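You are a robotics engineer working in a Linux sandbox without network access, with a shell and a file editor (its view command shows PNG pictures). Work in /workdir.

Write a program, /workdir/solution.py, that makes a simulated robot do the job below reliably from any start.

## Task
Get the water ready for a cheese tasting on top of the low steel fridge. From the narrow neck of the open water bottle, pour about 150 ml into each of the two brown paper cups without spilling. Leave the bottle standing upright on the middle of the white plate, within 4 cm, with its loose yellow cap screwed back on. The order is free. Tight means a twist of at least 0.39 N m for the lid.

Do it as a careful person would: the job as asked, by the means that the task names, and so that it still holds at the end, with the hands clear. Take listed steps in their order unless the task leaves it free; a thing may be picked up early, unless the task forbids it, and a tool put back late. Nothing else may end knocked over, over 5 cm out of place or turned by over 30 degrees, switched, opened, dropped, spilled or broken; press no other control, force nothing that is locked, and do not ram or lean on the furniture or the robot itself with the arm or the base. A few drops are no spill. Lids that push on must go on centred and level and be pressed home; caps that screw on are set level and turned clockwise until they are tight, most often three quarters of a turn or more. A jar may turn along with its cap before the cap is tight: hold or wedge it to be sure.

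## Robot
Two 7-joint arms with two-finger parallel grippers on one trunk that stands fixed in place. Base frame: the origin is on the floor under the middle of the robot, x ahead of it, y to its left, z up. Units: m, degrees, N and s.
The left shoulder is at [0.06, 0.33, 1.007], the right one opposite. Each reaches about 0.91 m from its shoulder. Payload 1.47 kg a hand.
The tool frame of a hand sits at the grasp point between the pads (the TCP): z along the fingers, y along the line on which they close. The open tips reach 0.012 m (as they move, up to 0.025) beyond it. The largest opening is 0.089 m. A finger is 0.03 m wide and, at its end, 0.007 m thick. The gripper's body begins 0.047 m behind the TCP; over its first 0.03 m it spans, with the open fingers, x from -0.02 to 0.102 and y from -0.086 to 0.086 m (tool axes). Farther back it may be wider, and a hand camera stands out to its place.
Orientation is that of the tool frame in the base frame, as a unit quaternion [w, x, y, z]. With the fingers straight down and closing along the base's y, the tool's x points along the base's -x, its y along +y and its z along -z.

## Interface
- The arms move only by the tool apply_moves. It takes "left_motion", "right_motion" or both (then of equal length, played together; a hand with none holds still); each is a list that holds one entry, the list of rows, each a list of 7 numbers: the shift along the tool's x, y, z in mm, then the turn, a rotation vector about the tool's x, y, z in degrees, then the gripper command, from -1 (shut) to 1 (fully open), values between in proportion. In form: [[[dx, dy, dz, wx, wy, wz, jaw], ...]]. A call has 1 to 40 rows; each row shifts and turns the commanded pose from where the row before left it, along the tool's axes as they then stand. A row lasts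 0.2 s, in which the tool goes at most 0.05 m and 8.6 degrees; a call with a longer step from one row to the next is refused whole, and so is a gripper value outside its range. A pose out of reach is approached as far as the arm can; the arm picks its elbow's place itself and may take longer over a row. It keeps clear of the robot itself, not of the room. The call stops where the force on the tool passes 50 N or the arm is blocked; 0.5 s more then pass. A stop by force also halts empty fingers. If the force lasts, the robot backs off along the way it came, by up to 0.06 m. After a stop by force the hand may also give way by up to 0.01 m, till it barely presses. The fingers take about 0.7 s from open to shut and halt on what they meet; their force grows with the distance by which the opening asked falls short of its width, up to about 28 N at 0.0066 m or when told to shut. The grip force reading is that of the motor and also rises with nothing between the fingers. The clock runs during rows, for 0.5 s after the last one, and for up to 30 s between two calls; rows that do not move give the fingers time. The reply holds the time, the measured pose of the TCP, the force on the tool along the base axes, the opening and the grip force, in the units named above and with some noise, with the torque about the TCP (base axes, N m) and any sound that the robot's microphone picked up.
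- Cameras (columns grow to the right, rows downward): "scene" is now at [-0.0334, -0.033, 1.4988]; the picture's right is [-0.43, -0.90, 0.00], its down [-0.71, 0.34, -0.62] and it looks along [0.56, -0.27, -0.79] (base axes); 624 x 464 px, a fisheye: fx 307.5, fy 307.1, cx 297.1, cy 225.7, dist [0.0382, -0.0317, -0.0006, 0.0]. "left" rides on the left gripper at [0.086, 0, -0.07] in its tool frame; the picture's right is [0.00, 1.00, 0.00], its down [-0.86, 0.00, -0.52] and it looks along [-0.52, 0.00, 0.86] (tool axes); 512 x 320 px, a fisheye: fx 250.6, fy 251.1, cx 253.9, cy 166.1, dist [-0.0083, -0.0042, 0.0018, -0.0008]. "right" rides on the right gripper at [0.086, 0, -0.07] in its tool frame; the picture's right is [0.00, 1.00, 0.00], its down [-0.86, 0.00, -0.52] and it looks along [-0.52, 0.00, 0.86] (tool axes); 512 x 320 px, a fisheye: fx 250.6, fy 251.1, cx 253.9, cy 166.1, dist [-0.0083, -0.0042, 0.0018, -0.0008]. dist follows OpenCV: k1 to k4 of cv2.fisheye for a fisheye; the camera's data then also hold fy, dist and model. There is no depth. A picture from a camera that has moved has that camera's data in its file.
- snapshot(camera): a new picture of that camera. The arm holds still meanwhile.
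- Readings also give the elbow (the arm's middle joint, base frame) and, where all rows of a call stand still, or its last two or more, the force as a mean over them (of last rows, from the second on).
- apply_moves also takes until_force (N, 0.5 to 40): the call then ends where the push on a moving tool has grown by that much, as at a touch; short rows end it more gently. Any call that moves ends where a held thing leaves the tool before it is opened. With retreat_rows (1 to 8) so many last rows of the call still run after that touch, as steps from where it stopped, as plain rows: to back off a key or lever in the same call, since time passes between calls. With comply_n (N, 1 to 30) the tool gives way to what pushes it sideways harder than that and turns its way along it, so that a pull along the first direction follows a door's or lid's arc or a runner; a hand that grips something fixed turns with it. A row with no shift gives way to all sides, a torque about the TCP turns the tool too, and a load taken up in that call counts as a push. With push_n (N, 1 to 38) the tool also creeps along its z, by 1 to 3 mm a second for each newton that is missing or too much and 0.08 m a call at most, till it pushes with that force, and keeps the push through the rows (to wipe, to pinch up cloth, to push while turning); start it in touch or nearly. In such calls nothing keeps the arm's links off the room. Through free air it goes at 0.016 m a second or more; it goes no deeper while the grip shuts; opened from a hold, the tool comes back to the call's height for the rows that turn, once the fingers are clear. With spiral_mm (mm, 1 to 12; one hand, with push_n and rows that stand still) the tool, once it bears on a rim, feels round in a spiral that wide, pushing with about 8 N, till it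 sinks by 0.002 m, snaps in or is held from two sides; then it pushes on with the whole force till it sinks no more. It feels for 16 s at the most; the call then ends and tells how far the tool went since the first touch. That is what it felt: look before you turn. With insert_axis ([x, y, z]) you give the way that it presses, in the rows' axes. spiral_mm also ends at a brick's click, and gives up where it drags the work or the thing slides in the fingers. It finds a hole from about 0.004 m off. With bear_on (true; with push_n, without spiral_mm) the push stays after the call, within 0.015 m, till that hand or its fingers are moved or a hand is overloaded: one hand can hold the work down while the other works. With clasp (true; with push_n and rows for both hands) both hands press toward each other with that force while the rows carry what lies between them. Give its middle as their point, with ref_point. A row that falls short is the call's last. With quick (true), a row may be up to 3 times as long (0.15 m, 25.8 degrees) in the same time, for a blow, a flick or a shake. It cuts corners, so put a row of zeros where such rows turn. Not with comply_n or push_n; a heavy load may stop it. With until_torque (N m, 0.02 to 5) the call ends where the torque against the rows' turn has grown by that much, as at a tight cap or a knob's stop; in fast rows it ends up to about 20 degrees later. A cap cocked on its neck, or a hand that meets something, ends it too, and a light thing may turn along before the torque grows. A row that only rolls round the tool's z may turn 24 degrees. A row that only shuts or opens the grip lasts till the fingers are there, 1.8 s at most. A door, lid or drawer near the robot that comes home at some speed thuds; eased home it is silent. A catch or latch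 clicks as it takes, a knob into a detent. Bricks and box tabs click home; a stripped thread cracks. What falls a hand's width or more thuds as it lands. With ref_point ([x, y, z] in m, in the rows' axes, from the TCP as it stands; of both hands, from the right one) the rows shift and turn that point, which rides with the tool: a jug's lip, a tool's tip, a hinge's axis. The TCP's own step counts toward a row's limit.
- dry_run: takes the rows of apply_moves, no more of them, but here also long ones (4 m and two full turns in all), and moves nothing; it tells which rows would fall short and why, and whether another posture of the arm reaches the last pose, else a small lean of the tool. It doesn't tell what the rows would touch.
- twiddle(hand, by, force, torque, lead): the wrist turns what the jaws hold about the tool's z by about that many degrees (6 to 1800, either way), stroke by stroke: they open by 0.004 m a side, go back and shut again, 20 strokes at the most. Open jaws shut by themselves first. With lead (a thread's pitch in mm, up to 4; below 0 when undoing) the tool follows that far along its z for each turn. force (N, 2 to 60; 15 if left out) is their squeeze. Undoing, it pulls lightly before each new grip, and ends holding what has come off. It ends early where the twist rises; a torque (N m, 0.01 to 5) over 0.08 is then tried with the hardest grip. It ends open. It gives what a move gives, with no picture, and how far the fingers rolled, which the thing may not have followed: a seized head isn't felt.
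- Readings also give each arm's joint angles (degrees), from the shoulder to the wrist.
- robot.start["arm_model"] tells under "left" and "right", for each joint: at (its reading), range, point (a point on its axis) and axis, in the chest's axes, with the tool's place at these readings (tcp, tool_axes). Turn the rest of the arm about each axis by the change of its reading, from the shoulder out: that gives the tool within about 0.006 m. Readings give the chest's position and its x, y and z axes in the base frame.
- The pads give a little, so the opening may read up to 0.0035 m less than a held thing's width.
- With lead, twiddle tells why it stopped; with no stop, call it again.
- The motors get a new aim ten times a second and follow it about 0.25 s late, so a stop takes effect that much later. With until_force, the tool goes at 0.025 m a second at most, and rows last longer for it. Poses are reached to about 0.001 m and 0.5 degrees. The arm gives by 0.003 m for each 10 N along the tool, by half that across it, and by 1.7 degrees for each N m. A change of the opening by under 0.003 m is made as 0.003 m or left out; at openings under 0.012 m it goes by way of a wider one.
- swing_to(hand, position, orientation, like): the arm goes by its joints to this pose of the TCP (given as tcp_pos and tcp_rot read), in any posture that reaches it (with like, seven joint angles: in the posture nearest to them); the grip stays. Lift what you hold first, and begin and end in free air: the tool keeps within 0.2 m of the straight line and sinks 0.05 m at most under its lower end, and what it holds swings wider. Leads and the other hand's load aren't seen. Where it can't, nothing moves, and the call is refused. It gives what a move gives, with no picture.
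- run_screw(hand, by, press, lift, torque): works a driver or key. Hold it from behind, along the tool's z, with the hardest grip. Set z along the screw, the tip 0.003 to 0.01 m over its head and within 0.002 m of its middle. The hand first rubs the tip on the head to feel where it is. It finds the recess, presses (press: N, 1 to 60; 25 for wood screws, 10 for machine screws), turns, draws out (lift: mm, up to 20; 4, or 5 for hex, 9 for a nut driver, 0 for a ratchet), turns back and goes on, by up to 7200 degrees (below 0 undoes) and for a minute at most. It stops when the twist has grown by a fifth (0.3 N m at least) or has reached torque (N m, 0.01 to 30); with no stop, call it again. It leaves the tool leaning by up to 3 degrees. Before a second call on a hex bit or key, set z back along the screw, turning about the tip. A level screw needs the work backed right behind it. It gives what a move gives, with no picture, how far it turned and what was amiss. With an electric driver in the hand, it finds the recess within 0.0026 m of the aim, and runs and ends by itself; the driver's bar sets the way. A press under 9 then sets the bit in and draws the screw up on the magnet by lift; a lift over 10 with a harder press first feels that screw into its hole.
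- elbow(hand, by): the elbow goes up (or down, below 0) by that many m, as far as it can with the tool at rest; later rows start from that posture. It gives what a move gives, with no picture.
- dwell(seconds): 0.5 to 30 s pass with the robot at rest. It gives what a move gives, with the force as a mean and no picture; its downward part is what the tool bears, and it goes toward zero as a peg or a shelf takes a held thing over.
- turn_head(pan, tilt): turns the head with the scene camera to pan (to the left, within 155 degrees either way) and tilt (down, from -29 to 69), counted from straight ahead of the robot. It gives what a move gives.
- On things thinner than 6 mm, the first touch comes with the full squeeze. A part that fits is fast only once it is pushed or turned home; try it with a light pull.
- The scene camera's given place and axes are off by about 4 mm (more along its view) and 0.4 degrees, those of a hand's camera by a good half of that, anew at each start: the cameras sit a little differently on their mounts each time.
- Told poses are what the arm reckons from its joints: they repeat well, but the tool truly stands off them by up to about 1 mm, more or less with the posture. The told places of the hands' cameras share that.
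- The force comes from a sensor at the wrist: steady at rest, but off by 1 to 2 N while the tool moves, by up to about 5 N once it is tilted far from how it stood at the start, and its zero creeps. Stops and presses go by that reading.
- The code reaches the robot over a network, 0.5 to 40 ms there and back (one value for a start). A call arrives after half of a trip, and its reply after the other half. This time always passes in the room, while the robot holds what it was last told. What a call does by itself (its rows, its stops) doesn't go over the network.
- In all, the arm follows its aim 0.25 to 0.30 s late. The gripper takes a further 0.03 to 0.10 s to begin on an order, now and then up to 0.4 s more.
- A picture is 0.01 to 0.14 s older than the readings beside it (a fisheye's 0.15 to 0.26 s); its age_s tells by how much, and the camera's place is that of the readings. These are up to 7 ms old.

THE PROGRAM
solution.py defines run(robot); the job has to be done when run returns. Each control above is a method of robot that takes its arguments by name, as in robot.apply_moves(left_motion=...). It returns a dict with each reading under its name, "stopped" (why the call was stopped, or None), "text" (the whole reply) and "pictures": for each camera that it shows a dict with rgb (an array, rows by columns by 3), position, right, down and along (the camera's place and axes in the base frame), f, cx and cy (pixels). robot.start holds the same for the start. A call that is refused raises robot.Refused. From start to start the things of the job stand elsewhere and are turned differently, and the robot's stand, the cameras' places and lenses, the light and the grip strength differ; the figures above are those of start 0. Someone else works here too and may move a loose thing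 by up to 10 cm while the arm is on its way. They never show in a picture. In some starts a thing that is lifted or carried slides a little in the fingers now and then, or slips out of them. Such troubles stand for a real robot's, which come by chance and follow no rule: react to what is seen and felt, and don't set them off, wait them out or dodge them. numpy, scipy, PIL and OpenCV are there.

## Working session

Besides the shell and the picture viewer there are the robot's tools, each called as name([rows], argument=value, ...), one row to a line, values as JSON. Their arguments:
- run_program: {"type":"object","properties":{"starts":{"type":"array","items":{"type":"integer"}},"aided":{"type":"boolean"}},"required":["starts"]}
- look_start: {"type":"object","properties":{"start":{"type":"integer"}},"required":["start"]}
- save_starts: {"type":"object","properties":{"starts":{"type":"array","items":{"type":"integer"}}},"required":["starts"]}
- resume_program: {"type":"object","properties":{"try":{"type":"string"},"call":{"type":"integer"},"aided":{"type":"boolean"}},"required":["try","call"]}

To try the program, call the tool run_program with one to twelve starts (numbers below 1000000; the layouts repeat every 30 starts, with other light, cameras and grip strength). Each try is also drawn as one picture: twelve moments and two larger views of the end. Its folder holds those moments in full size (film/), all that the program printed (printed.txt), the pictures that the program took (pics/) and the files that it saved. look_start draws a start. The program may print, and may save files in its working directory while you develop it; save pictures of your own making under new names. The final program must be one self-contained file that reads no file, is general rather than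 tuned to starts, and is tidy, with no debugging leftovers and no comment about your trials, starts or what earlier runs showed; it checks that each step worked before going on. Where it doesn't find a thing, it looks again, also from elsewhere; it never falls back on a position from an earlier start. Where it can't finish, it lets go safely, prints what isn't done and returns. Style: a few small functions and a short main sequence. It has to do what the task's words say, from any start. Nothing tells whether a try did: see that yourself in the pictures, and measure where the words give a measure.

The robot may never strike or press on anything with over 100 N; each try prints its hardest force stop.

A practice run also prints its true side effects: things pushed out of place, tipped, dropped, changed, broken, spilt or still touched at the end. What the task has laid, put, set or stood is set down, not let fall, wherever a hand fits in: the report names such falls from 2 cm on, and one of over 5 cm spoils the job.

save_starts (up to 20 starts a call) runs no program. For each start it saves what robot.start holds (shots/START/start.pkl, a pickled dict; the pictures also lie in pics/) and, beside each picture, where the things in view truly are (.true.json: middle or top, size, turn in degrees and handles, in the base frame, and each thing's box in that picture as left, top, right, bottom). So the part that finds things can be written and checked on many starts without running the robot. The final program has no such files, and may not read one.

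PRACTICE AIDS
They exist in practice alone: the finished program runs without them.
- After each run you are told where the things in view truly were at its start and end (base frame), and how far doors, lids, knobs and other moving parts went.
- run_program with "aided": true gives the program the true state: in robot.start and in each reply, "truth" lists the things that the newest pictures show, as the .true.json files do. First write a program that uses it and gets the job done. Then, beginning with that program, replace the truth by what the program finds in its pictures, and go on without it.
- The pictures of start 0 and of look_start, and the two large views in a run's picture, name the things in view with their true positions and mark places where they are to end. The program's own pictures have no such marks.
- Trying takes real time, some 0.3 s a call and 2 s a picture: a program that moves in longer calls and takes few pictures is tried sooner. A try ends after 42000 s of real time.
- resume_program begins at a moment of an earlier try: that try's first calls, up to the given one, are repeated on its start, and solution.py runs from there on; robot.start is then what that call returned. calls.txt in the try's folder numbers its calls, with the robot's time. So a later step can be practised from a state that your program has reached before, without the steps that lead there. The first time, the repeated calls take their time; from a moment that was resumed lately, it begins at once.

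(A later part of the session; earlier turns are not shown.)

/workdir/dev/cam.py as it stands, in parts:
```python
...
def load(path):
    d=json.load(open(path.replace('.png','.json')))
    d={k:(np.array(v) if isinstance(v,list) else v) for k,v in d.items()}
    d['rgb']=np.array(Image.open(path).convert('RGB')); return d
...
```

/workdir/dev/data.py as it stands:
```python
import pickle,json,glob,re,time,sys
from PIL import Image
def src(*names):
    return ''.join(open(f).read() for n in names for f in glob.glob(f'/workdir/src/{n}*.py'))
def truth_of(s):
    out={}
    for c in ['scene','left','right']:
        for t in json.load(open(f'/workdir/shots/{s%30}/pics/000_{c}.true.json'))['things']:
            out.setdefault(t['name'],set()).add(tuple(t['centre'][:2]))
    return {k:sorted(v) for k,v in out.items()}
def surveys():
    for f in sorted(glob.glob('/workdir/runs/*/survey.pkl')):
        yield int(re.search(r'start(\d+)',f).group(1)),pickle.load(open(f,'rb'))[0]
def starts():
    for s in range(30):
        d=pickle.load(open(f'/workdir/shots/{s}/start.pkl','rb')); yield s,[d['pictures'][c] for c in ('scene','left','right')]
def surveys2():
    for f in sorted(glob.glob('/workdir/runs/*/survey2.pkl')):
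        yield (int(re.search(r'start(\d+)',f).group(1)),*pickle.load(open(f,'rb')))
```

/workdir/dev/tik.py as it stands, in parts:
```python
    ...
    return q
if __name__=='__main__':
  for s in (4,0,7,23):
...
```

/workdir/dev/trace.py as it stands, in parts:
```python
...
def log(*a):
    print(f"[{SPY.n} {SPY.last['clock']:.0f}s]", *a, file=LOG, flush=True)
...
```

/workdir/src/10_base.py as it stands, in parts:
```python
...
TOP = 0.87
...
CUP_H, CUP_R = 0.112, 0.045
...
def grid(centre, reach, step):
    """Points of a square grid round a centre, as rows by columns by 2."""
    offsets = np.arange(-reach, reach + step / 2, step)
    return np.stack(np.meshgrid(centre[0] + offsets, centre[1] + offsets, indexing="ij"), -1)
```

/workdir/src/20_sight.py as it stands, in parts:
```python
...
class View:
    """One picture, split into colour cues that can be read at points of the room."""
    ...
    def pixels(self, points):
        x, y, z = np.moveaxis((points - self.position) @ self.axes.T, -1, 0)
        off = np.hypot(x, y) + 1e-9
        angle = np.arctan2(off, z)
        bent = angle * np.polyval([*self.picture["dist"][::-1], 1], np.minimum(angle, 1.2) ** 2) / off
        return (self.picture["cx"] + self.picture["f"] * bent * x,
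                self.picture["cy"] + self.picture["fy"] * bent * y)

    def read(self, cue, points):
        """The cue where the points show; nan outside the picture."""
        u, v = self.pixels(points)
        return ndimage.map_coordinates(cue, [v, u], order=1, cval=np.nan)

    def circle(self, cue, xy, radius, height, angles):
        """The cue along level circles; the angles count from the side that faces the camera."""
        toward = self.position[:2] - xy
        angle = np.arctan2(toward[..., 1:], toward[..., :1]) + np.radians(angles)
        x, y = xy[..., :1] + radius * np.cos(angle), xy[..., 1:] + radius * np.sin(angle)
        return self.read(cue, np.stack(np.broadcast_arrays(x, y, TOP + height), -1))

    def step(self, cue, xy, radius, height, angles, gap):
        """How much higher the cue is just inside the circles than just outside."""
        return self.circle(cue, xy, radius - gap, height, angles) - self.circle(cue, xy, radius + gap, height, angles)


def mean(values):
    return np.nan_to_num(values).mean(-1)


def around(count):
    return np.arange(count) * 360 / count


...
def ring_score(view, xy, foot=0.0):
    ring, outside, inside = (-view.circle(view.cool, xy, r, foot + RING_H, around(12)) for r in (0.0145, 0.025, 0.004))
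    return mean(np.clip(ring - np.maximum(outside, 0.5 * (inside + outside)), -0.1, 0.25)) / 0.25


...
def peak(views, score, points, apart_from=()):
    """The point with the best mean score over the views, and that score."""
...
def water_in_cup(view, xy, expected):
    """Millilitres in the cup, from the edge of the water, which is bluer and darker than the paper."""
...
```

View /workdir/view/a.png

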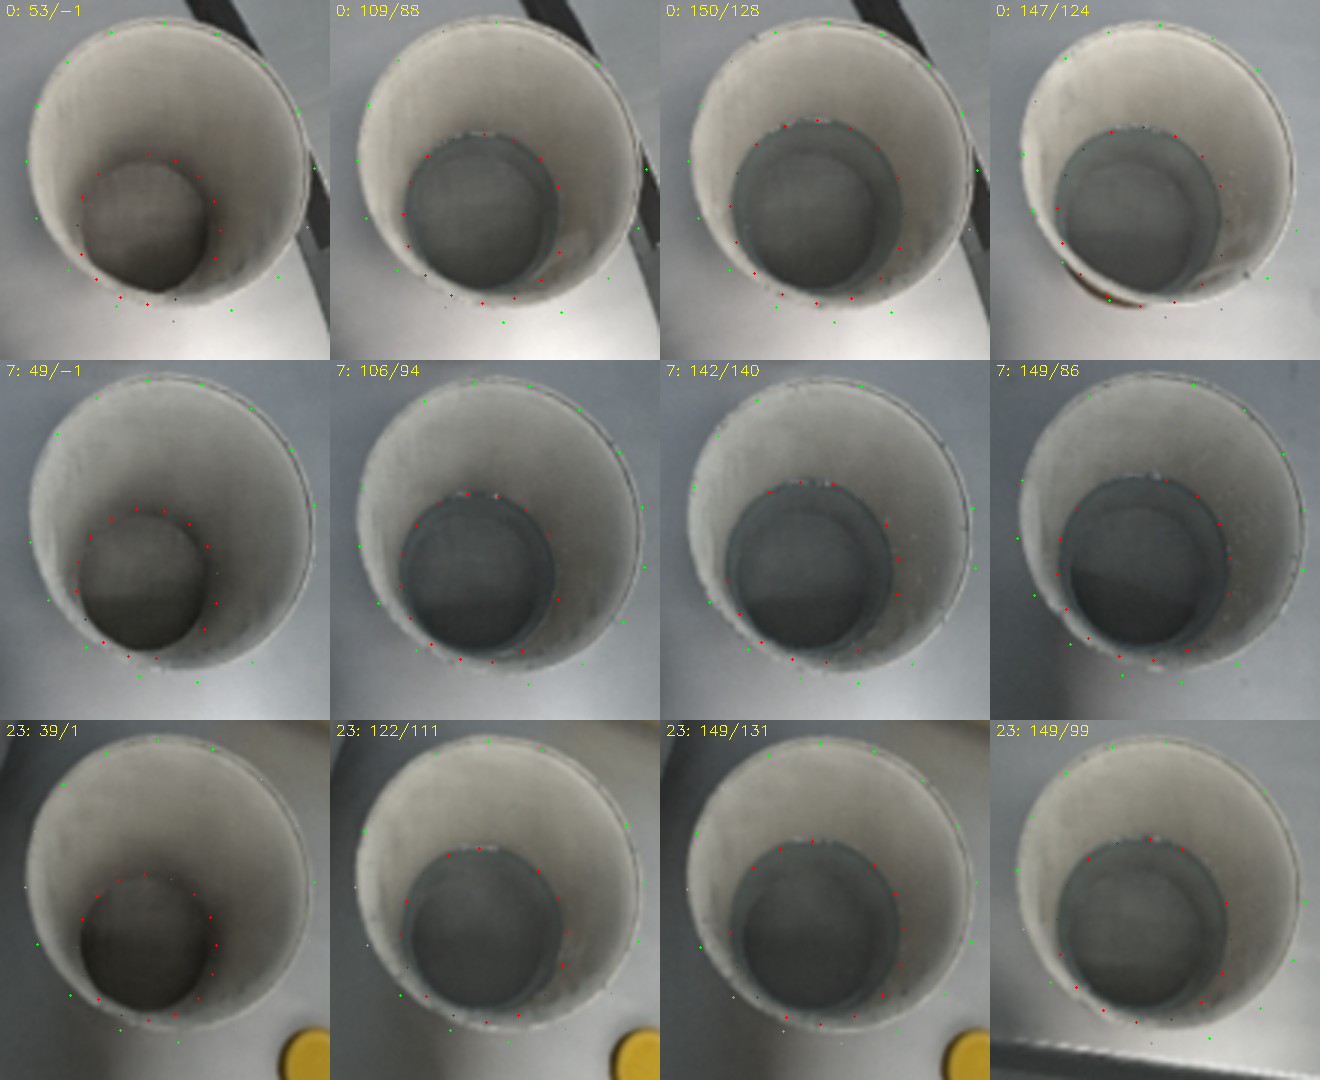

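```bash
cd /workdir && python3 - <<'E'
import json
for t in json.load(open('shots/0/pics/000_scene.true.json'))['things']: print(t)
E
cat > dev/tw2.py <<'E'
import sys; sys.path.insert(0,'dev')
from data import *
exec(src('10','20'))
def peers(runs=('013_start0','013_start7','013_start23','013_start4')):
    for run in runs:
        V=pickle.load(open(f'runs/{run}/views.pkl','rb')); L=open(f'runs/{run}/log.txt').read()
        for n,_,x,y,tr,vis,w in re.findall(r'\[(\d+) \d+s\] locate (first|second) cup \[ *([-\d.]+) +([-\d.]+) *\].*?\] (\[\(.*)\n.*water_in_cup (\d+) weighed (-?\d+)',L):
            xy=np.array([float(x),float(y)]); T=np.array([t[0][:2] for t in eval(tr)]); T=T[np.linalg.norm(T-xy,axis=1).argmin()]
            yield run,int(n),View([v for v in V if v[0]==int(n)][0][3]),xy,T,int(vis),int(w)
if __name__=='__main__':
    ims=[]
    for run,n,v,xy,T,vis,w in peers():
        if abs(w)<5:
            R=np.arange(0.052,0.034,-0.0002)[:,None]; A=np.arange(0,360,0.6)
            im=np.dstack([v.circle(v.picture['rgb'][...,c].astype(float),T,R,CUP_H,A) for c in range(3)])
            im=np.nan_to_num(im).astype(np.uint8).copy()
            for r in (0.045,0.040): im[int((0.052-r)/0.0002),::12]=(255,0,0)
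            cv2.putText(im,f'{run} {np.round((xy-T)*1000)}',(5,12),0,0.4,(255,255,0),1)
            ims.append(im)
    if len(ims)%2: ims.append(0*ims[0])
    Image.fromarray(cv2.resize(np.vstack([np.hstack(ims[i:i+2]) for i in range(0,len(ims),2)]),None,fx=1,fy=2)).save('view/a.png')
E
python3 dev/tw2.py
```

```text
{'name': 'water bottle', 'centre': [0.837, 0.019, 0.976], 'size': [0.064, 0.064, 0.213], 'yaw': 166.0, 'tilt': 0, 'foot_top_z': [0.87, 1.083], 'box': [144, 105, 183, 172]}
{'name': 'paper cup', 'centre': [0.649, -0.131, 0.926], 'size': [0.09, 0.088, 0.112], 'yaw': 106.0, 'tilt': 0, 'foot_top_z': [0.87, 0.982], 'box': [205, 145, 239, 192]}
{'name': 'paper cup', 'centre': [0.581, -0.381, 0.926], 'size': [0.09, 0.088, 0.112], 'yaw': 124.0, 'tilt': 0, 'foot_top_z': [0.87, 0.982], 'box': [298, 136, 331, 181]}
{'name': 'tasting plate', 'centre': [0.528, 0.202, 0.88], 'size': [0.2, 0.197, 0.02], 'yaw': 163.0, 'tilt': 0, 'foot_top_z': [0.87, 0.89], 'box': [92, 219, 160, 285]}
```

View /workdir/view/a.png

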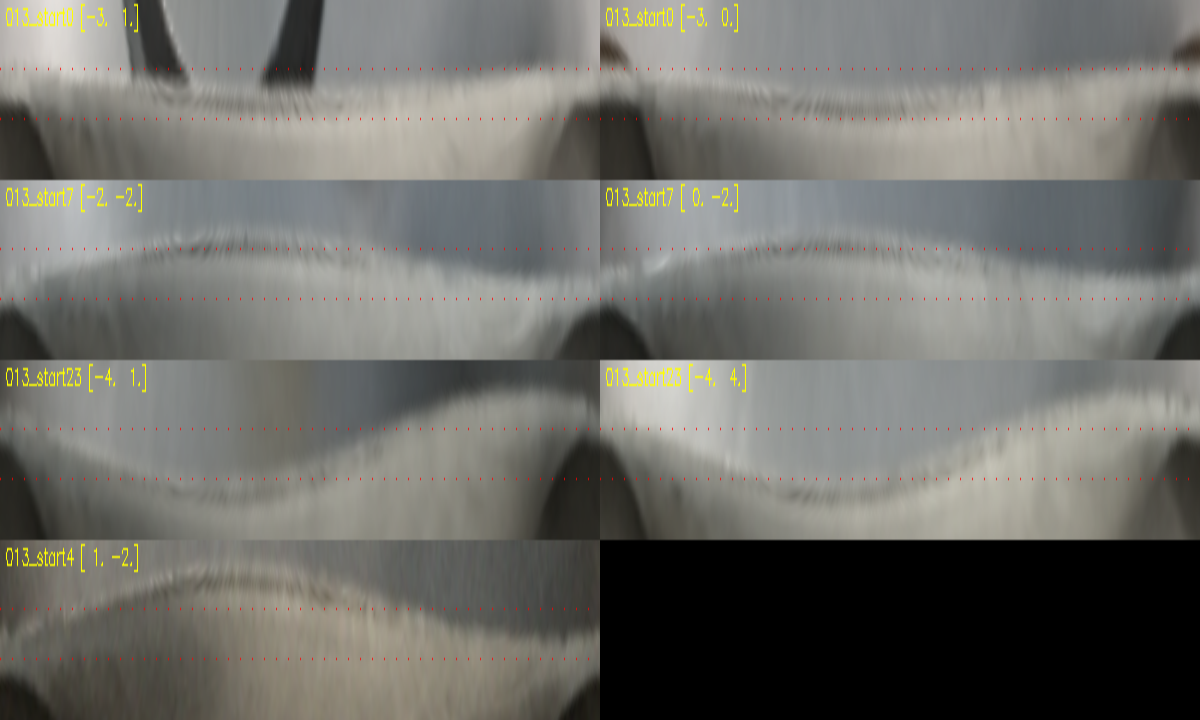

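```bash
cd /workdir && cat > dev/tw3.py <<'E'
import sys; sys.path.insert(0,'dev')
from tw2 import *
from scipy.optimize import minimize
np.set_printoptions(precision=1,suppress=True,linewidth=200)
def rim2(view,xy,R=0.0443):
    return mean(np.clip(np.hypot(view.step(view.light,xy,R,CUP_H,around(72),0.001),2*view.step(view.cool,xy,R,CUP_H,around(72),0.001)),0,0.15))/0.15
def rim3(view,xy,R=0.0443):
    return mean(np.clip(np.abs(view.step(view.light,xy,R,CUP_H,around(72),0.001))-3*view.step(view.cool,xy,R,CUP_H,around(72),0.0015),-0.1,0.2))/0.2
levels=np.arange(0.004,0.1,0.0005); radii=0.0279+0.111*levels; vol=np.cumsum(np.pi*radii**2*0.0005e6)
if __name__=='__main__':
  for run,n,v,xy,T,vis,w in peers():
    out=[]
    for f in (rim2,rim3):
        best=max((peak([v],lambda v,p:f(v,p,R),grid(xy,0.006,0.0004))[::-1]+(R,) for R in np.arange(0.043,0.046,0.0003)),key=lambda b:b[0])
        out+=[round(best[0],2),(best[1]-T)*1000,round(best[2]*1000,1)]
    c=peak([v],rim3,grid(xy,0.006,0.0003))[0]
    cue=v.cool-0.5*v.light
    # free circle at h=0.045
    best=max((peak([v],lambda v,p:mean(np.clip(v.step(cue,p,R,0.045,np.arange(50,311,4),0.001),-.15,.15)),grid(c,0.016,0.0005))[::-1]+(R,) for R in np.arange(0.022,0.038,0.0003)),key=lambda b:b[0])
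    cam=v.position; H=cam[2]-TOP; t=(cam[:2]-c); D=np.linalg.norm(t); t/=D
    off=(best[1]-c)@t; side=(best[1]-c)@[-t[1],t[0]]
    h_off=H-(H-0.045)*D/(D-off); r_true=best[2]*(H-h_off)/(H-0.045)
    h_rad=levels[np.abs(radii*(H-0.045)/(H-levels)-best[2]).argmin()]
    print(run[9:],n,'old',vis,'w',w,'new',round(water_in_cup(v,c,w)),*out,'| h_off %.1f r %.1f side %.1f h_rad %.1f'%(h_off*1e3,r_true*1e3,side*1e3,h_rad*1e3),'ml',round(np.interp(h_off,levels,vol)),round(np.interp(h_rad,levels,vol)),round(best[0],3))
E
python3 dev/tw3.py; grep -h "pour\|take_bottle" runs/013_start{0,7,23}/log.txt | cut -c1-50
```

```text
0 33 old 53 w -1 new 26 0.91 [-0.2  1. ] 43.9 0.98 [ 0.6 -0.2] 44.2 | h_off 10.5 r 31.7 side -2.6 h_rad 23.0 ml 18 53 0.064
0 39 old 109 w 88 new 94 0.9 [0.2 0.2] 43.6 0.95 [ 1.  -0.6] 43.6 | h_off 39.1 r 31.0 side 0.6 h_rad 33.5 ml 103 85 0.128
0 44 old 138 w 124 new 128 0.91 [-0.2  1. ] 43.9 0.96 [-0.2  1.4] 44.5 | h_off 47.8 r 32.5 side 0.7 h_rad 44.5 ml 132 121 0.135
0 49 old 150 w 128 new 142 0.92 [-0.2  1.4] 44.2 0.97 [-0.2  1.4] 44.5 | h_off 50.5 r 33.3 side 0.7 h_rad 50.0 ml 142 140 0.129
0 56 old 44 w -1 new 34 0.92 [-0.2  1.6] 43.9 0.99 [0.6 0.4] 43.3 | h_off 22.8 r 28.9 side -0.1 h_rad 15.5 ml 52 32 0.066
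0 62 old 102 w 70 new 98 0.92 [-0.2  1.2] 43.9 0.99 [0.2 0.4] 43.3 | h_off 40.9 r 31.1 side 1.1 h_rad 35.0 ml 109 90 0.126
0 67 old 147 w 124 new 140 0.94 [-0.2  1.6] 44.2 0.98 [0.6 0. ] 43.3 | h_off 52.2 r 32.8 side 1.2 h_rad 48.5 ml 148 135 0.13
7 33 old 49 w -1 new 22 0.88 [ 2. -2.] 44.5 0.98 [ 2.4 -2.8] 43.9 | h_off 6.7 r 32.8 side -3.3 h_rad 26.0 ml 8 62 0.068
7 39 old 106 w 94 new 94 0.86 [ 2.  -2.4] 43.9 0.94 [ 1.2 -1.6] 44.5 | h_off 37.4 r 31.5 side 0.1 h_rad 35.0 ml 97 90 0.132
7 44 old 112 w 102 new 101 0.87 [ 2. -2.] 44.2 0.94 [ 1.2 -2. ] 44.5 | h_off 35.7 r 32.6 side 0.4 h_rad 39.0 ml 92 102 0.13
7 49 old 142 w 140 new 131 0.88 [ 2.  -2.4] 44.2 0.93 [ 1.6 -2. ] 44.5 | h_off 46.2 r 33.3 side 0.4 h_rad 47.0 ml 127 129 0.133
7 56 old 52 w 3 new 26 0.94 [ 2.8 -1.2] 44.2 0.96 [ 3.2 -1.2] 44.5 | h_off 17.4 r 29.1 side -0.5 h_rad 13.5 ml 37 26 0.064
7 62 old 107 w 88 new 94 0.93 [ 2.  -1.2] 44.2 0.95 [ 2.4 -0.4] 44.8 | h_off 34.8 r 32.1 side 0.9 h_rad 36.5 ml 89 94 0.133
7 67 old 116 w 81 new 102 0.94 [ 2.  -0.8] 44.2 0.95 [2. 0.] 45.1 | h_off 38.7 r 32.6 side 0.3 h_rad 40.5 ml 102 107 0.131
7 72 old 149 w 86 new 135 0.91 [ 2.  -1.6] 44.2 0.94 [ 1.2 -0.4] 45.1 | h_off 49.4 r 33.2 side 0.3 h_rad 48.5 ml 138 135 0.133
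23 33 old 39 w 1 new 18 0.88 [-2.  7.] 43.0 0.89 [-0.8  3.8] 43.6 | h_off 13.9 r 28.7 side 0.7 h_rad 10.5 ml 27 18 0.067
23 39 old 122 w 111 new 111 0.9 [-1.6  4.6] 44.5 0.86 [-2.  5.] 44.8 | h_off 38.7 r 32.9 side 0.5 h_rad 42.0 ml 102 112 0.126
23 44 old 149 w 131 new 136 0.9 [-1.2  6.6] 43.0 0.85 [-2.  5.] 45.1 | h_off 47.1 r 33.8 side 0.5 h_rad 50.0 ml 130 140 0.133
23 51 old 50 w -1 new 33 0.87 [-1.2  4.4] 43.9 0.96 [-0.4  4.4] 43.9 | h_off 17.7 r 32.0 side -2.7 h_rad 27.5 ml 38 66 0.051
23 57 old 101 w 63 new 88 0.87 [-1.2  4.8] 44.2 0.94 [-1.6  5.2] 44.8 | h_off 34.2 r 31.9 side 0.3 h_rad 35.0 ml 87 90 0.125
23 62 old 149 w 99 new 136 0.86 [-1.2  4.4] 44.2 0.94 [-1.6  4.8] 44.5 | h_off 50.2 r 33.1 side 0.6 h_rad 48.5 ml 140 135 0.131
4 33 old 23 w 0 new 39 0.95 [ 3. -2.] 46.0 0.93 [ 2.6 -1.6] 46.0 | h_off 2.0 r 29.8 side 2.9 h_rad 10.5 ml 1 18 0.091
[27 43s] take_bottle 367 [0.8365, 0.0166, 1.1387] 
[36 67s] pour 85 left 282
[41 81s] pour 41 left 241
[46 92s] pour 12 left 229
[59 121s] pour 85 left 144
[64 136s] pour 48 left 96
[27 42s] take_bottle 375 [0.7712, -0.0154, 1.1386]
[36 67s] pour 85 left 290
[41 81s] pour 44 left 246
[46 94s] pour 38 left 208
[59 123s] pour 85 left 123
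[64 138s] pour 43 left 81
[69 152s] pour 34 left 46
[27 41s] take_bottle 345 [0.4983, 0.0775, 1.1385] 
[36 64s] pour 85 left 260
[41 77s] pour 28 left 232
[54 108s] pour 85 left 147
[59 122s] pour 49 left 98
```

```bash
cd /workdir && cat > dev/tc.py <<'E'
import sys; sys.path.insert(0,'dev')
from data import *
exec(src('10','20'))
ims=[]
for s in (0,7,23):
    V=pickle.load(open(f'runs/013_start{s}/views.pkl','rb'))
    n,c,r,p=[v for v in V if v[1]=='left'][-1]; v=View(p)
    lid=[t for t in r['truth'] if t['name']=='lid']; print(s,lid,r['left_tcp_pos'],p['position'])
    u0,v0=map(int,v.pixels(np.array(r['left_tcp_pos'])))
    im=cv2.resize(np.pad(p['rgb'],((100,100),(100,100),(0,0)))[v0+10:v0+190,u0+30:u0+170],None,fx=3,fy=3,interpolation=cv2.INTER_CUBIC)
    y=cv2.resize(np.pad(v.yellow,100)[v0+10:v0+190,u0+30:u0+170],None,fx=3,fy=3)
    ims.append(np.vstack([im,np.dstack([y*255]*3).astype(np.uint8)]))
Image.fromarray(np.hstack(ims)).save('view/a.png')
E
python3 dev/tc.py
```

```text
0 [{'name': 'lid', 'centre': [0.491, 0.181, 1.142], 'size': [0.032, 0.032, 0.013], 'yaw': -30.0, 'tilt': 0, 'foot_top_z': [1.135, 1.149]}] [0.4843, 0.1764, 1.1679] [0.5157 0.1978 1.272 ]
7 [{'name': 'lid', 'centre': [0.468, 0.261, 1.131], 'size': [0.032, 0.032, 0.013], 'yaw': -49.0, 'tilt': 2, 'foot_top_z': [1.124, 1.138]}] [0.4691, 0.2611, 1.1568] [0.5329 0.2748 1.2479]
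23 [{'name': 'lid', 'centre': [0.51, 0.372, 1.144], 'size': [0.032, 0.032, 0.013], 'yaw': -81.0, 'tilt': 0, 'foot_top_z': [1.137, 1.15]}] [0.4979, 0.3632, 1.1671] [0.5133 0.3753 1.2765]
```

View /workdir/view/a.png

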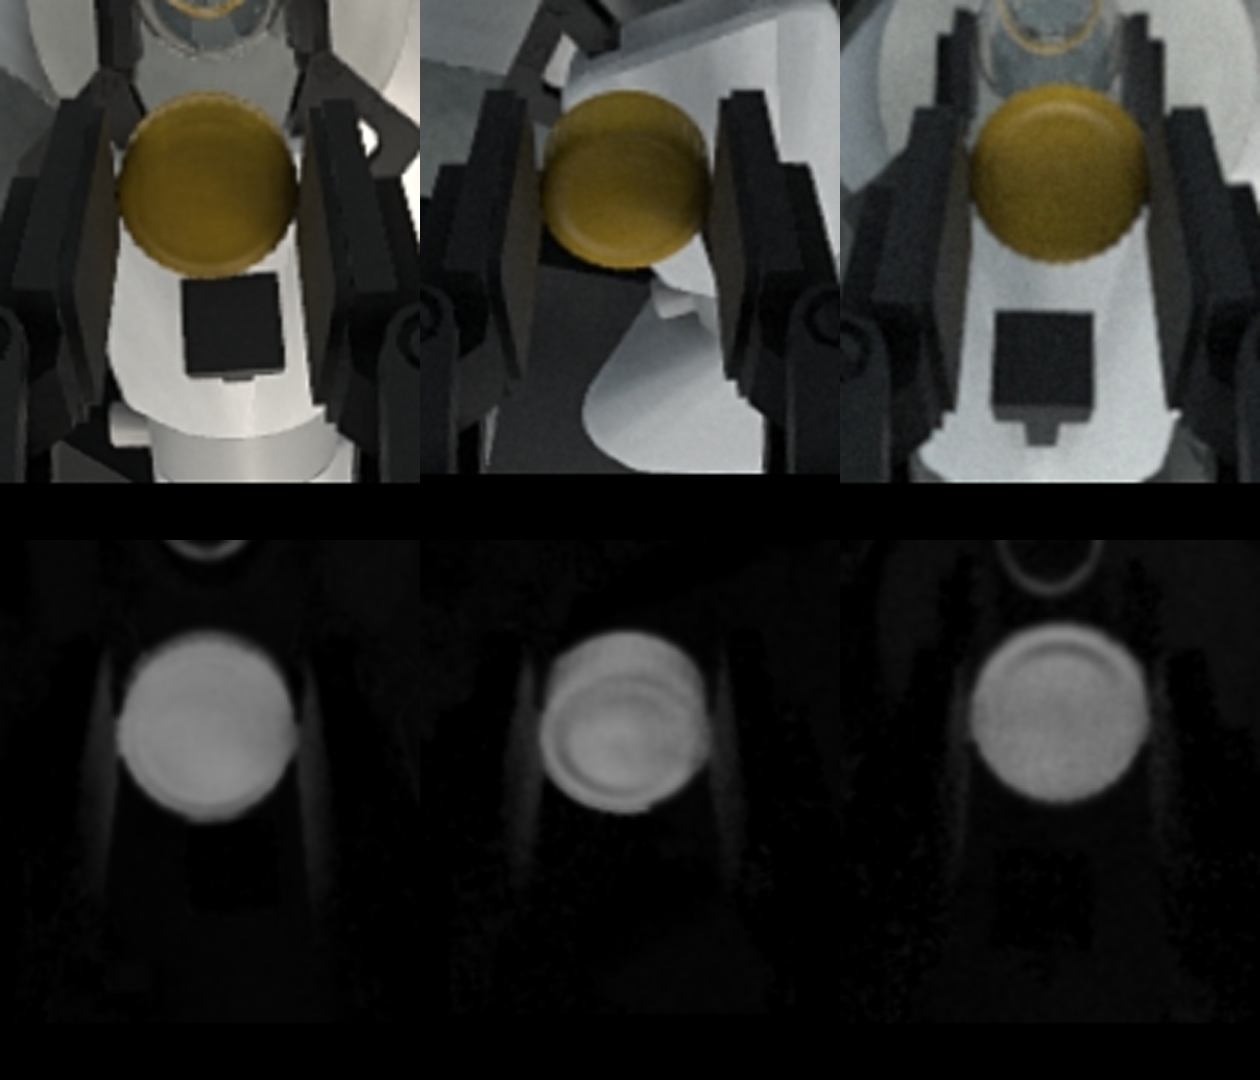

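```bash
cd /workdir && cat > dev/tc2.py <<'E'
import sys; sys.path.insert(0,'dev')
from data import *
exec(src('10','20'))
np.set_printoptions(precision=1,suppress=True,linewidth=200)
def fit(view,xy,foot,R=0.016,top=0.0115,gap=0.001):
    angles=around(48)
    height=foot+top*(np.cos(np.radians(angles))*np.linalg.norm(view.position[:2]-xy,axis=-1,keepdims=True)<R)
    return mean(view.step(view.yellow,xy,R,height,angles,gap))/0.4
for s in (0,7,23):
    V=pickle.load(open(f'runs/013_start{s}/views.pkl','rb'))
    L=[v for v in V if v[1]=='left']
    for n,c,r,p in L[3:]:
        v=View(p); lid=[t for t in r['truth'] if t['name']=='lid']
        if not lid or v.position[2]>1.38: continue
        T=np.array(lid[0]['centre']); f0=T[2]-0.0065-TOP; out=[]
        for R,top,gap in ((0.016,0.0115,0.001),(0.0157,0.012,0.0007),(0.016,0.0105,0.0007)):
            b=max((peak([v],lambda v,q:fit(v,q,f,R,top,gap),grid(T[:2],0.008,0.0003))[::-1]+(f,) for f in f0+np.arange(-0.01,0.0101,0.0005)),key=lambda b:b[0])
            out+=[round(b[0],2),np.r_[b[1]-T[:2],b[2]-f0]*1000]
        b=peak([v],lambda v,q:fit(v,q,f0),grid(T[:2],0.008,0.0003))
        print(s,n,round(v.position[2]-T[2],3),*out,'| at true h',(b[0]-T[:2])*1000,round(b[1],2))
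    print('ring',(peak([v],lambda v,p:ring_score(v,p,0.009*(s!=7)),grid([t for t in r['truth'] if t['name']=='water bottle'][0]['centre'],0.006,0.0003))[0]-[t for t in r['truth'] if t['name']=='water bottle'][0]['centre'][:2])*1000)
E
python3 dev/tc2.py
```

```text
0 73 0.289 0.6 [  0.1   3.1 -10. ] 0.45 [ 0.1  3.1 -9.5] 0.44 [ -0.2   3.1 -10. ] | at true h [0.4 2.5] 0.54
0 75 0.209 0.78 [ -1.4   1.3 -10. ] 0.59 [-0.8  1.3 -7. ] 0.58 [-1.1  1.3 -8. ] | at true h [0.1 1. ] 0.67
0 77 0.16 0.79 [-1.1  1.3 -4.5] 0.59 [-0.8  1.  -2. ] 0.59 [-1.1  1.  -2.5] | at true h [-0.2  0.7] 0.76
0 93 0.13 0.73 [-2.9 -0.5 -6. ] 0.57 [-2.6 -0.2 -5. ] 0.56 [-3.5 -0.8 -7. ] | at true h [-1.4  0.4] 0.59
ring [-1.2  1.2]
7 78 0.274 0.53 [ -0.5   3.1 -10. ] 0.41 [ -0.2   3.4 -10. ] 0.4 [ -0.5   3.4 -10. ] | at true h [1.  2.2] 0.44
7 80 0.195 0.65 [ -1.1   3.4 -10. ] 0.5 [ -1.1   3.4 -10. ] 0.49 [ -1.4   3.7 -10. ] | at true h [2.5 1.9] 0.45
7 82 0.144 0.69 [-1.7  3.4 -9.5] 0.52 [-0.8  3.1 -7.5] 0.51 [-1.1  3.4 -7.5] | at true h [2.8 2.2] 0.49
7 100 0.117 0.7 [-2.   1.3 -6. ] 0.55 [-1.1  1.3 -4.5] 0.52 [-1.1  1.6 -3.5] | at true h [1. 1.] 0.52
ring [-0.6  1.8]
23 68 0.294 0.57 [ -1.4  -2.6 -10. ] 0.41 [-1.4 -2.6 -6. ] 0.41 [ -1.4  -2.6 -10. ] | at true h [-1.1 -2.6] 0.54
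23 70 0.214 0.72 [-2. -2. -4.] 0.53 [-1.7 -1.7  1. ] 0.52 [-2. -2. -2.] | at true h [-1.7 -2. ] 0.71
23 72 0.164 0.85 [-1.7 -2.6 -2.5] 0.65 [-1.4 -2.6  0.5] 0.64 [-1.7 -2.6 -1. ] | at true h [-1.7 -2.6] 0.83
23 88 0.133 0.81 [-0.5 -1.7 -8. ] 0.64 [-0.5 -1.4 -6. ] 0.63 [-0.5 -1.7 -7. ] | at true h [-0.2 -1.7] 0.54
ring [-1.5 -0.6]
```

```bash
cd /workdir && ls runs/011_start4 runs/011_start4/pics; cat dev/tclose.py; cut -c1-220 runs/011_start4/printed.txt | tail -30
```

```text
runs/011_start4:
calls.txt
film
film.png
pics
printed.txt
solution.py
timing.txt

runs/011_start4/pics:
000_left.json
000_left.png
000_right.json
000_right.png
000_scene.json
000_scene.png
010_left.json
010_left.png
012_left.json
012_left.png
015_left.json
015_left.png
017_left.json
017_left.png
020_left.json
020_left.png
022_left.json
022_left.png
025_right.json
025_right.png
027_right.json
027_right.png
029_right.json
029_right.png
032_left.json
032_left.png
033_right.json
033_right.png
035_left.json
035_left.png
036_right.json
036_right.png
038_left.json
038_left.png
039_right.json
039_right.png
042_left.json
042_left.png
043_right.json
043_right.png
045_left.json
045_left.png
047_left.json
047_left.png
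048_right.json
048_right.png
051_left.json
051_left.png
052_right.json
052_right.png
import sys; sys.path.insert(0,'dev')
from data import *
from cam import load
exec(src('10','20','30','40'))
np.set_printoptions(precision=4,suppress=True,linewidth=200)
def pose_of(v):
    T=np.array([[0,1,0],[-0.857,0,-0.516],[-0.516,0,0.857]]); A=Rotation.from_matrix(v.axes.T@T).as_matrix(); return Pose(v.position-A@CAMERA,A)
for f,p in [(f'006_start1/pics/{n}',10) for n in '065 083 105 122 144 181 218 254 290 305'.split()]+[(f'011_start4/pics/{n}',5) for n in '027 029 039 052'.split()]:
    v=View(load(f'runs/{f}_right.png')); P=pose_of(v); B=P.axes@axes(0,p).T*[1,1 if "027" in f else 0.91,1]; t0=time.time()
    c,q=ring_in_hand(v,B,P.position+0.08*B[:,2]); txt=f'{f} {(c-P.position)@B*1000} {q:.2f} {time.time()-t0:.2f}'
    if B[2,2]<0.8:
        r,q=peak([v],near_rim_score,grid((0.663,0.03),0.1,0.002)); r2,q2=peak([v],near_rim_score,grid(r,0.002,0.0005)); _,q3=peak([v],near_rim_score,grid((0.663,0.03),0.1,0.002),[r])
        txt+=f' rim {r2} {q:.2f} {q2:.2f}|{q3:.2f} water {[round(water_in_cup(v,r2,e)) for e in (0,75,150,225)]}'
    if p==5: txt+=str(band_profile(v,B,c,np.arange(0,0.014,0.001)).round(2))
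    print(txt)
for n in '010 012 015 017'.split():
    v=View(load(f'runs/011_start4/pics/{n}_left.png')); r,q=peak([v],cap_score,grid((0.71,0.07),0.03,0.002)); print(n,r,q,peak([v],cap_fit_score,grid(r,0.006,0.0005)))
v=View(load(f'runs/011_start4/pics/025_right.png')); print(peak([v],ring_score,grid((0.474,0.03),0.03,0.001)))
v=View(load(f'runs/011_start4/pics/032_left.png')); print(peak([v],ring_score,grid((0.474,0.03),0.03,0.0005)),peak([v],lambda v,p:cap_fit_score(v,p,0.263),grid((0.474,0.03),0.02,0.0005)))
{'stopped': None, 'text': 'right hand would fall short: row 1 (row 1: the arm is stretched; short by 0.057 m and 0.0 degrees; no clear posture reaches the last pose from here)', 'right hand would fall short': 'row 1 (row
{'stopped': None, 'text': 'right hand would fall short: row 3 (row 3: joint 7 at its end (1 is at the shoulder); short by 0.0 m and 98.0 degrees; another posture of the arm reaches the last pose)', 'right hand would fall
{'stopped': None, 'text': 'every row is in reach', 'every row is in reach': '', 'pictures': {}}
[{'centre': [0.71, 0.07, 0.876], 'yaw': -90.0, 'tilt': 0, 'foot_top_z': [0.87, 0.883]}] [0.8, 27.3, 27.9, 77.3, -14.8, 53.5, 4.5]
[{'centre': [0.71, 0.07, 0.876], 'yaw': -90.0, 'tilt': 0, 'foot_top_z': [0.87, 0.883]}]
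False (23.3, [0.706, 0.0725, 0.9014], 'F', [-0.2, 0.1, 0.2], 'M', [0.0, -0.02, 0.01], 'w', 0.0519, 0.1, None, ["left joints allow a turn about the tool's z of: [200.0, -210.0]"])
(25.0, [0.7061, 0.0724, 0.9016], 'F', [-0.1, 0.1, 0.3], 'M', [0.0, -0.01, 0.0], 'w', 0.0316, 17.0, None, ["left joints allow a turn about the tool's z of: [200.0, -210.0]"])
[{'centre': [0.629, 0.119, 1.156], 'yaw': -90.0, 'tilt': 0, 'foot_top_z': [1.15, 1.163]}] (27.7, [0.6242, 0.1212, 1.1815], 'F', [0.0, 0.0, 0.0], 'M', [-0.01, 0.01, -0.01], 'w', 0.0316, 16.6, None, ["left joints allow a t
(34.9, [0.4705, 0.0286, 0.9885], 'F', [1.5, -1.2, 1.7], 'M', [-0.03, -0.26, 0.13], 'w', 0.0569, 17.2, None, ["right joints allow a turn about the tool's z of: [180.0, -170.0]"])
[{'centre': [0.475, 0.03, 0.977], 'yaw': 28.0, 'tilt': 0, 'foot_top_z': [0.87, 1.083]}]
(36.7, [0.4724, 0.0329, 1.1632], 'F', [0.1, 0.0, -0.1], 'M', [0.0, 0.01, -0.01], 'w', 0.0316, 16.4, None, ["left joints allow a turn about the tool's z of: [150.0, -230.0]"]) [-2.8, -14.0, 30.7, 105.6, 17.4, 63.7, -25.6]
(38.2, [0.4718, 0.0336, 1.1236], 'F', [0.4, 0.0, -0.2], 'M', [0.01, 0.04, -0.02], 'w', 0.0316, 17.1, None, ["left joints allow a turn about the tool's z of: [150.0, -230.0]"]) [{'centre': [0.475, 0.03, 1.098], 'yaw': -11
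SET True (40.6, [0.4717, 0.0337, 1.1084], 'F', [-0.3, 0.6, 0.4], 'M', [-0.06, -0.01, 0.01], 'w', 0.0316, 16.5, "stopped in row 9 (left hand): the force on the tool changed by as much as was asked; the commanded pose now 
[{'centre': [0.474, 0.03, 1.083], 'yaw': -114.0, 'tilt': 0, 'foot_top_z': [1.076, 1.09]}]
[{'centre': [0.475, 0.03, 1.083], 'yaw': -114.0, 'tilt': 0, 'foot_top_z': [1.076, 1.09]}]
[-1.2, 12.8, 44.6, 76.4, -8.8, 94.7, 56.8]
[{'centre': [0.475, 0.03, 1.083], 'yaw': -114.0, 'tilt': 0, 'foot_top_z': [1.076, 1.09]}]
TW (72.6, [0.475, 0.0293, 1.0951], 'F', [0.4, -0.1, 0.3], 'M', [0.02, 0.05, -0.01], 'w', 0.0464, 0.1, 'the twist at the wrist rose to the torque asked for', ['fingers rolled: 266.0', 'strokes: 4', 'stopped: the twist at 
[{'centre': [0.474, 0.03, 1.08], 'yaw': -22.0, 'tilt': 0, 'foot_top_z': [1.074, 1.087]}] [{'centre': [0.473, 0.03, 0.977], 'yaw': 30.0, 'tilt': 0, 'foot_top_z': [0.87, 1.083]}]
```

```bash
cd /workdir && python3 - <<'E'
from PIL import Image
import numpy as np
R=[np.array(Image.open(f'runs/011_start4/pics/{n}_right.png').convert('RGB').crop((156,0,356,110)).resize((400,220),Image.BICUBIC)) for n in '029 036 039 043 048 052'.split()]
L=[np.array(Image.open(f'runs/011_start4/pics/{n}_left.png').convert('RGB').crop((156,80,356,220)).resize((400,280),Image.BICUBIC)) for n in '032 038 042 045 047 051'.split()]
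Image.fromarray(np.vstack([np.hstack(R[:3]),np.hstack(R[3:]),np.hstack(L[:3]),np.hstack(L[3:])])).save('view/a.png')
E
python3 dev/tclose.py 2>&1 | grep 011
```

```text
011_start4/pics/027 [ 1.7 -0.2 85.6] 0.89 0.05[0.57 0.59 0.4  0.1  0.04 0.05 0.   0.   0.   0.   0.   0.   0.   0.  ]
011_start4/pics/029 [ 3.5     0.3312 84.1   ] 0.85 0.05[0.58 0.59 0.44 0.11 0.06 0.07 0.   0.   0.   0.   0.   0.   0.   0.  ]
011_start4/pics/039 [ 3.5     0.3312 84.1   ] 0.85 0.05[0.57 0.57 0.46 0.02 0.02 0.01 0.   0.09 0.55 0.54 0.25 0.   0.   0.  ]
011_start4/pics/052 [ 3.5    -1.1593 91.3   ] 0.77 0.05[0.57 0.58 0.57 0.12 0.   0.   0.   0.   0.   0.   0.   0.   0.   0.  ]
```

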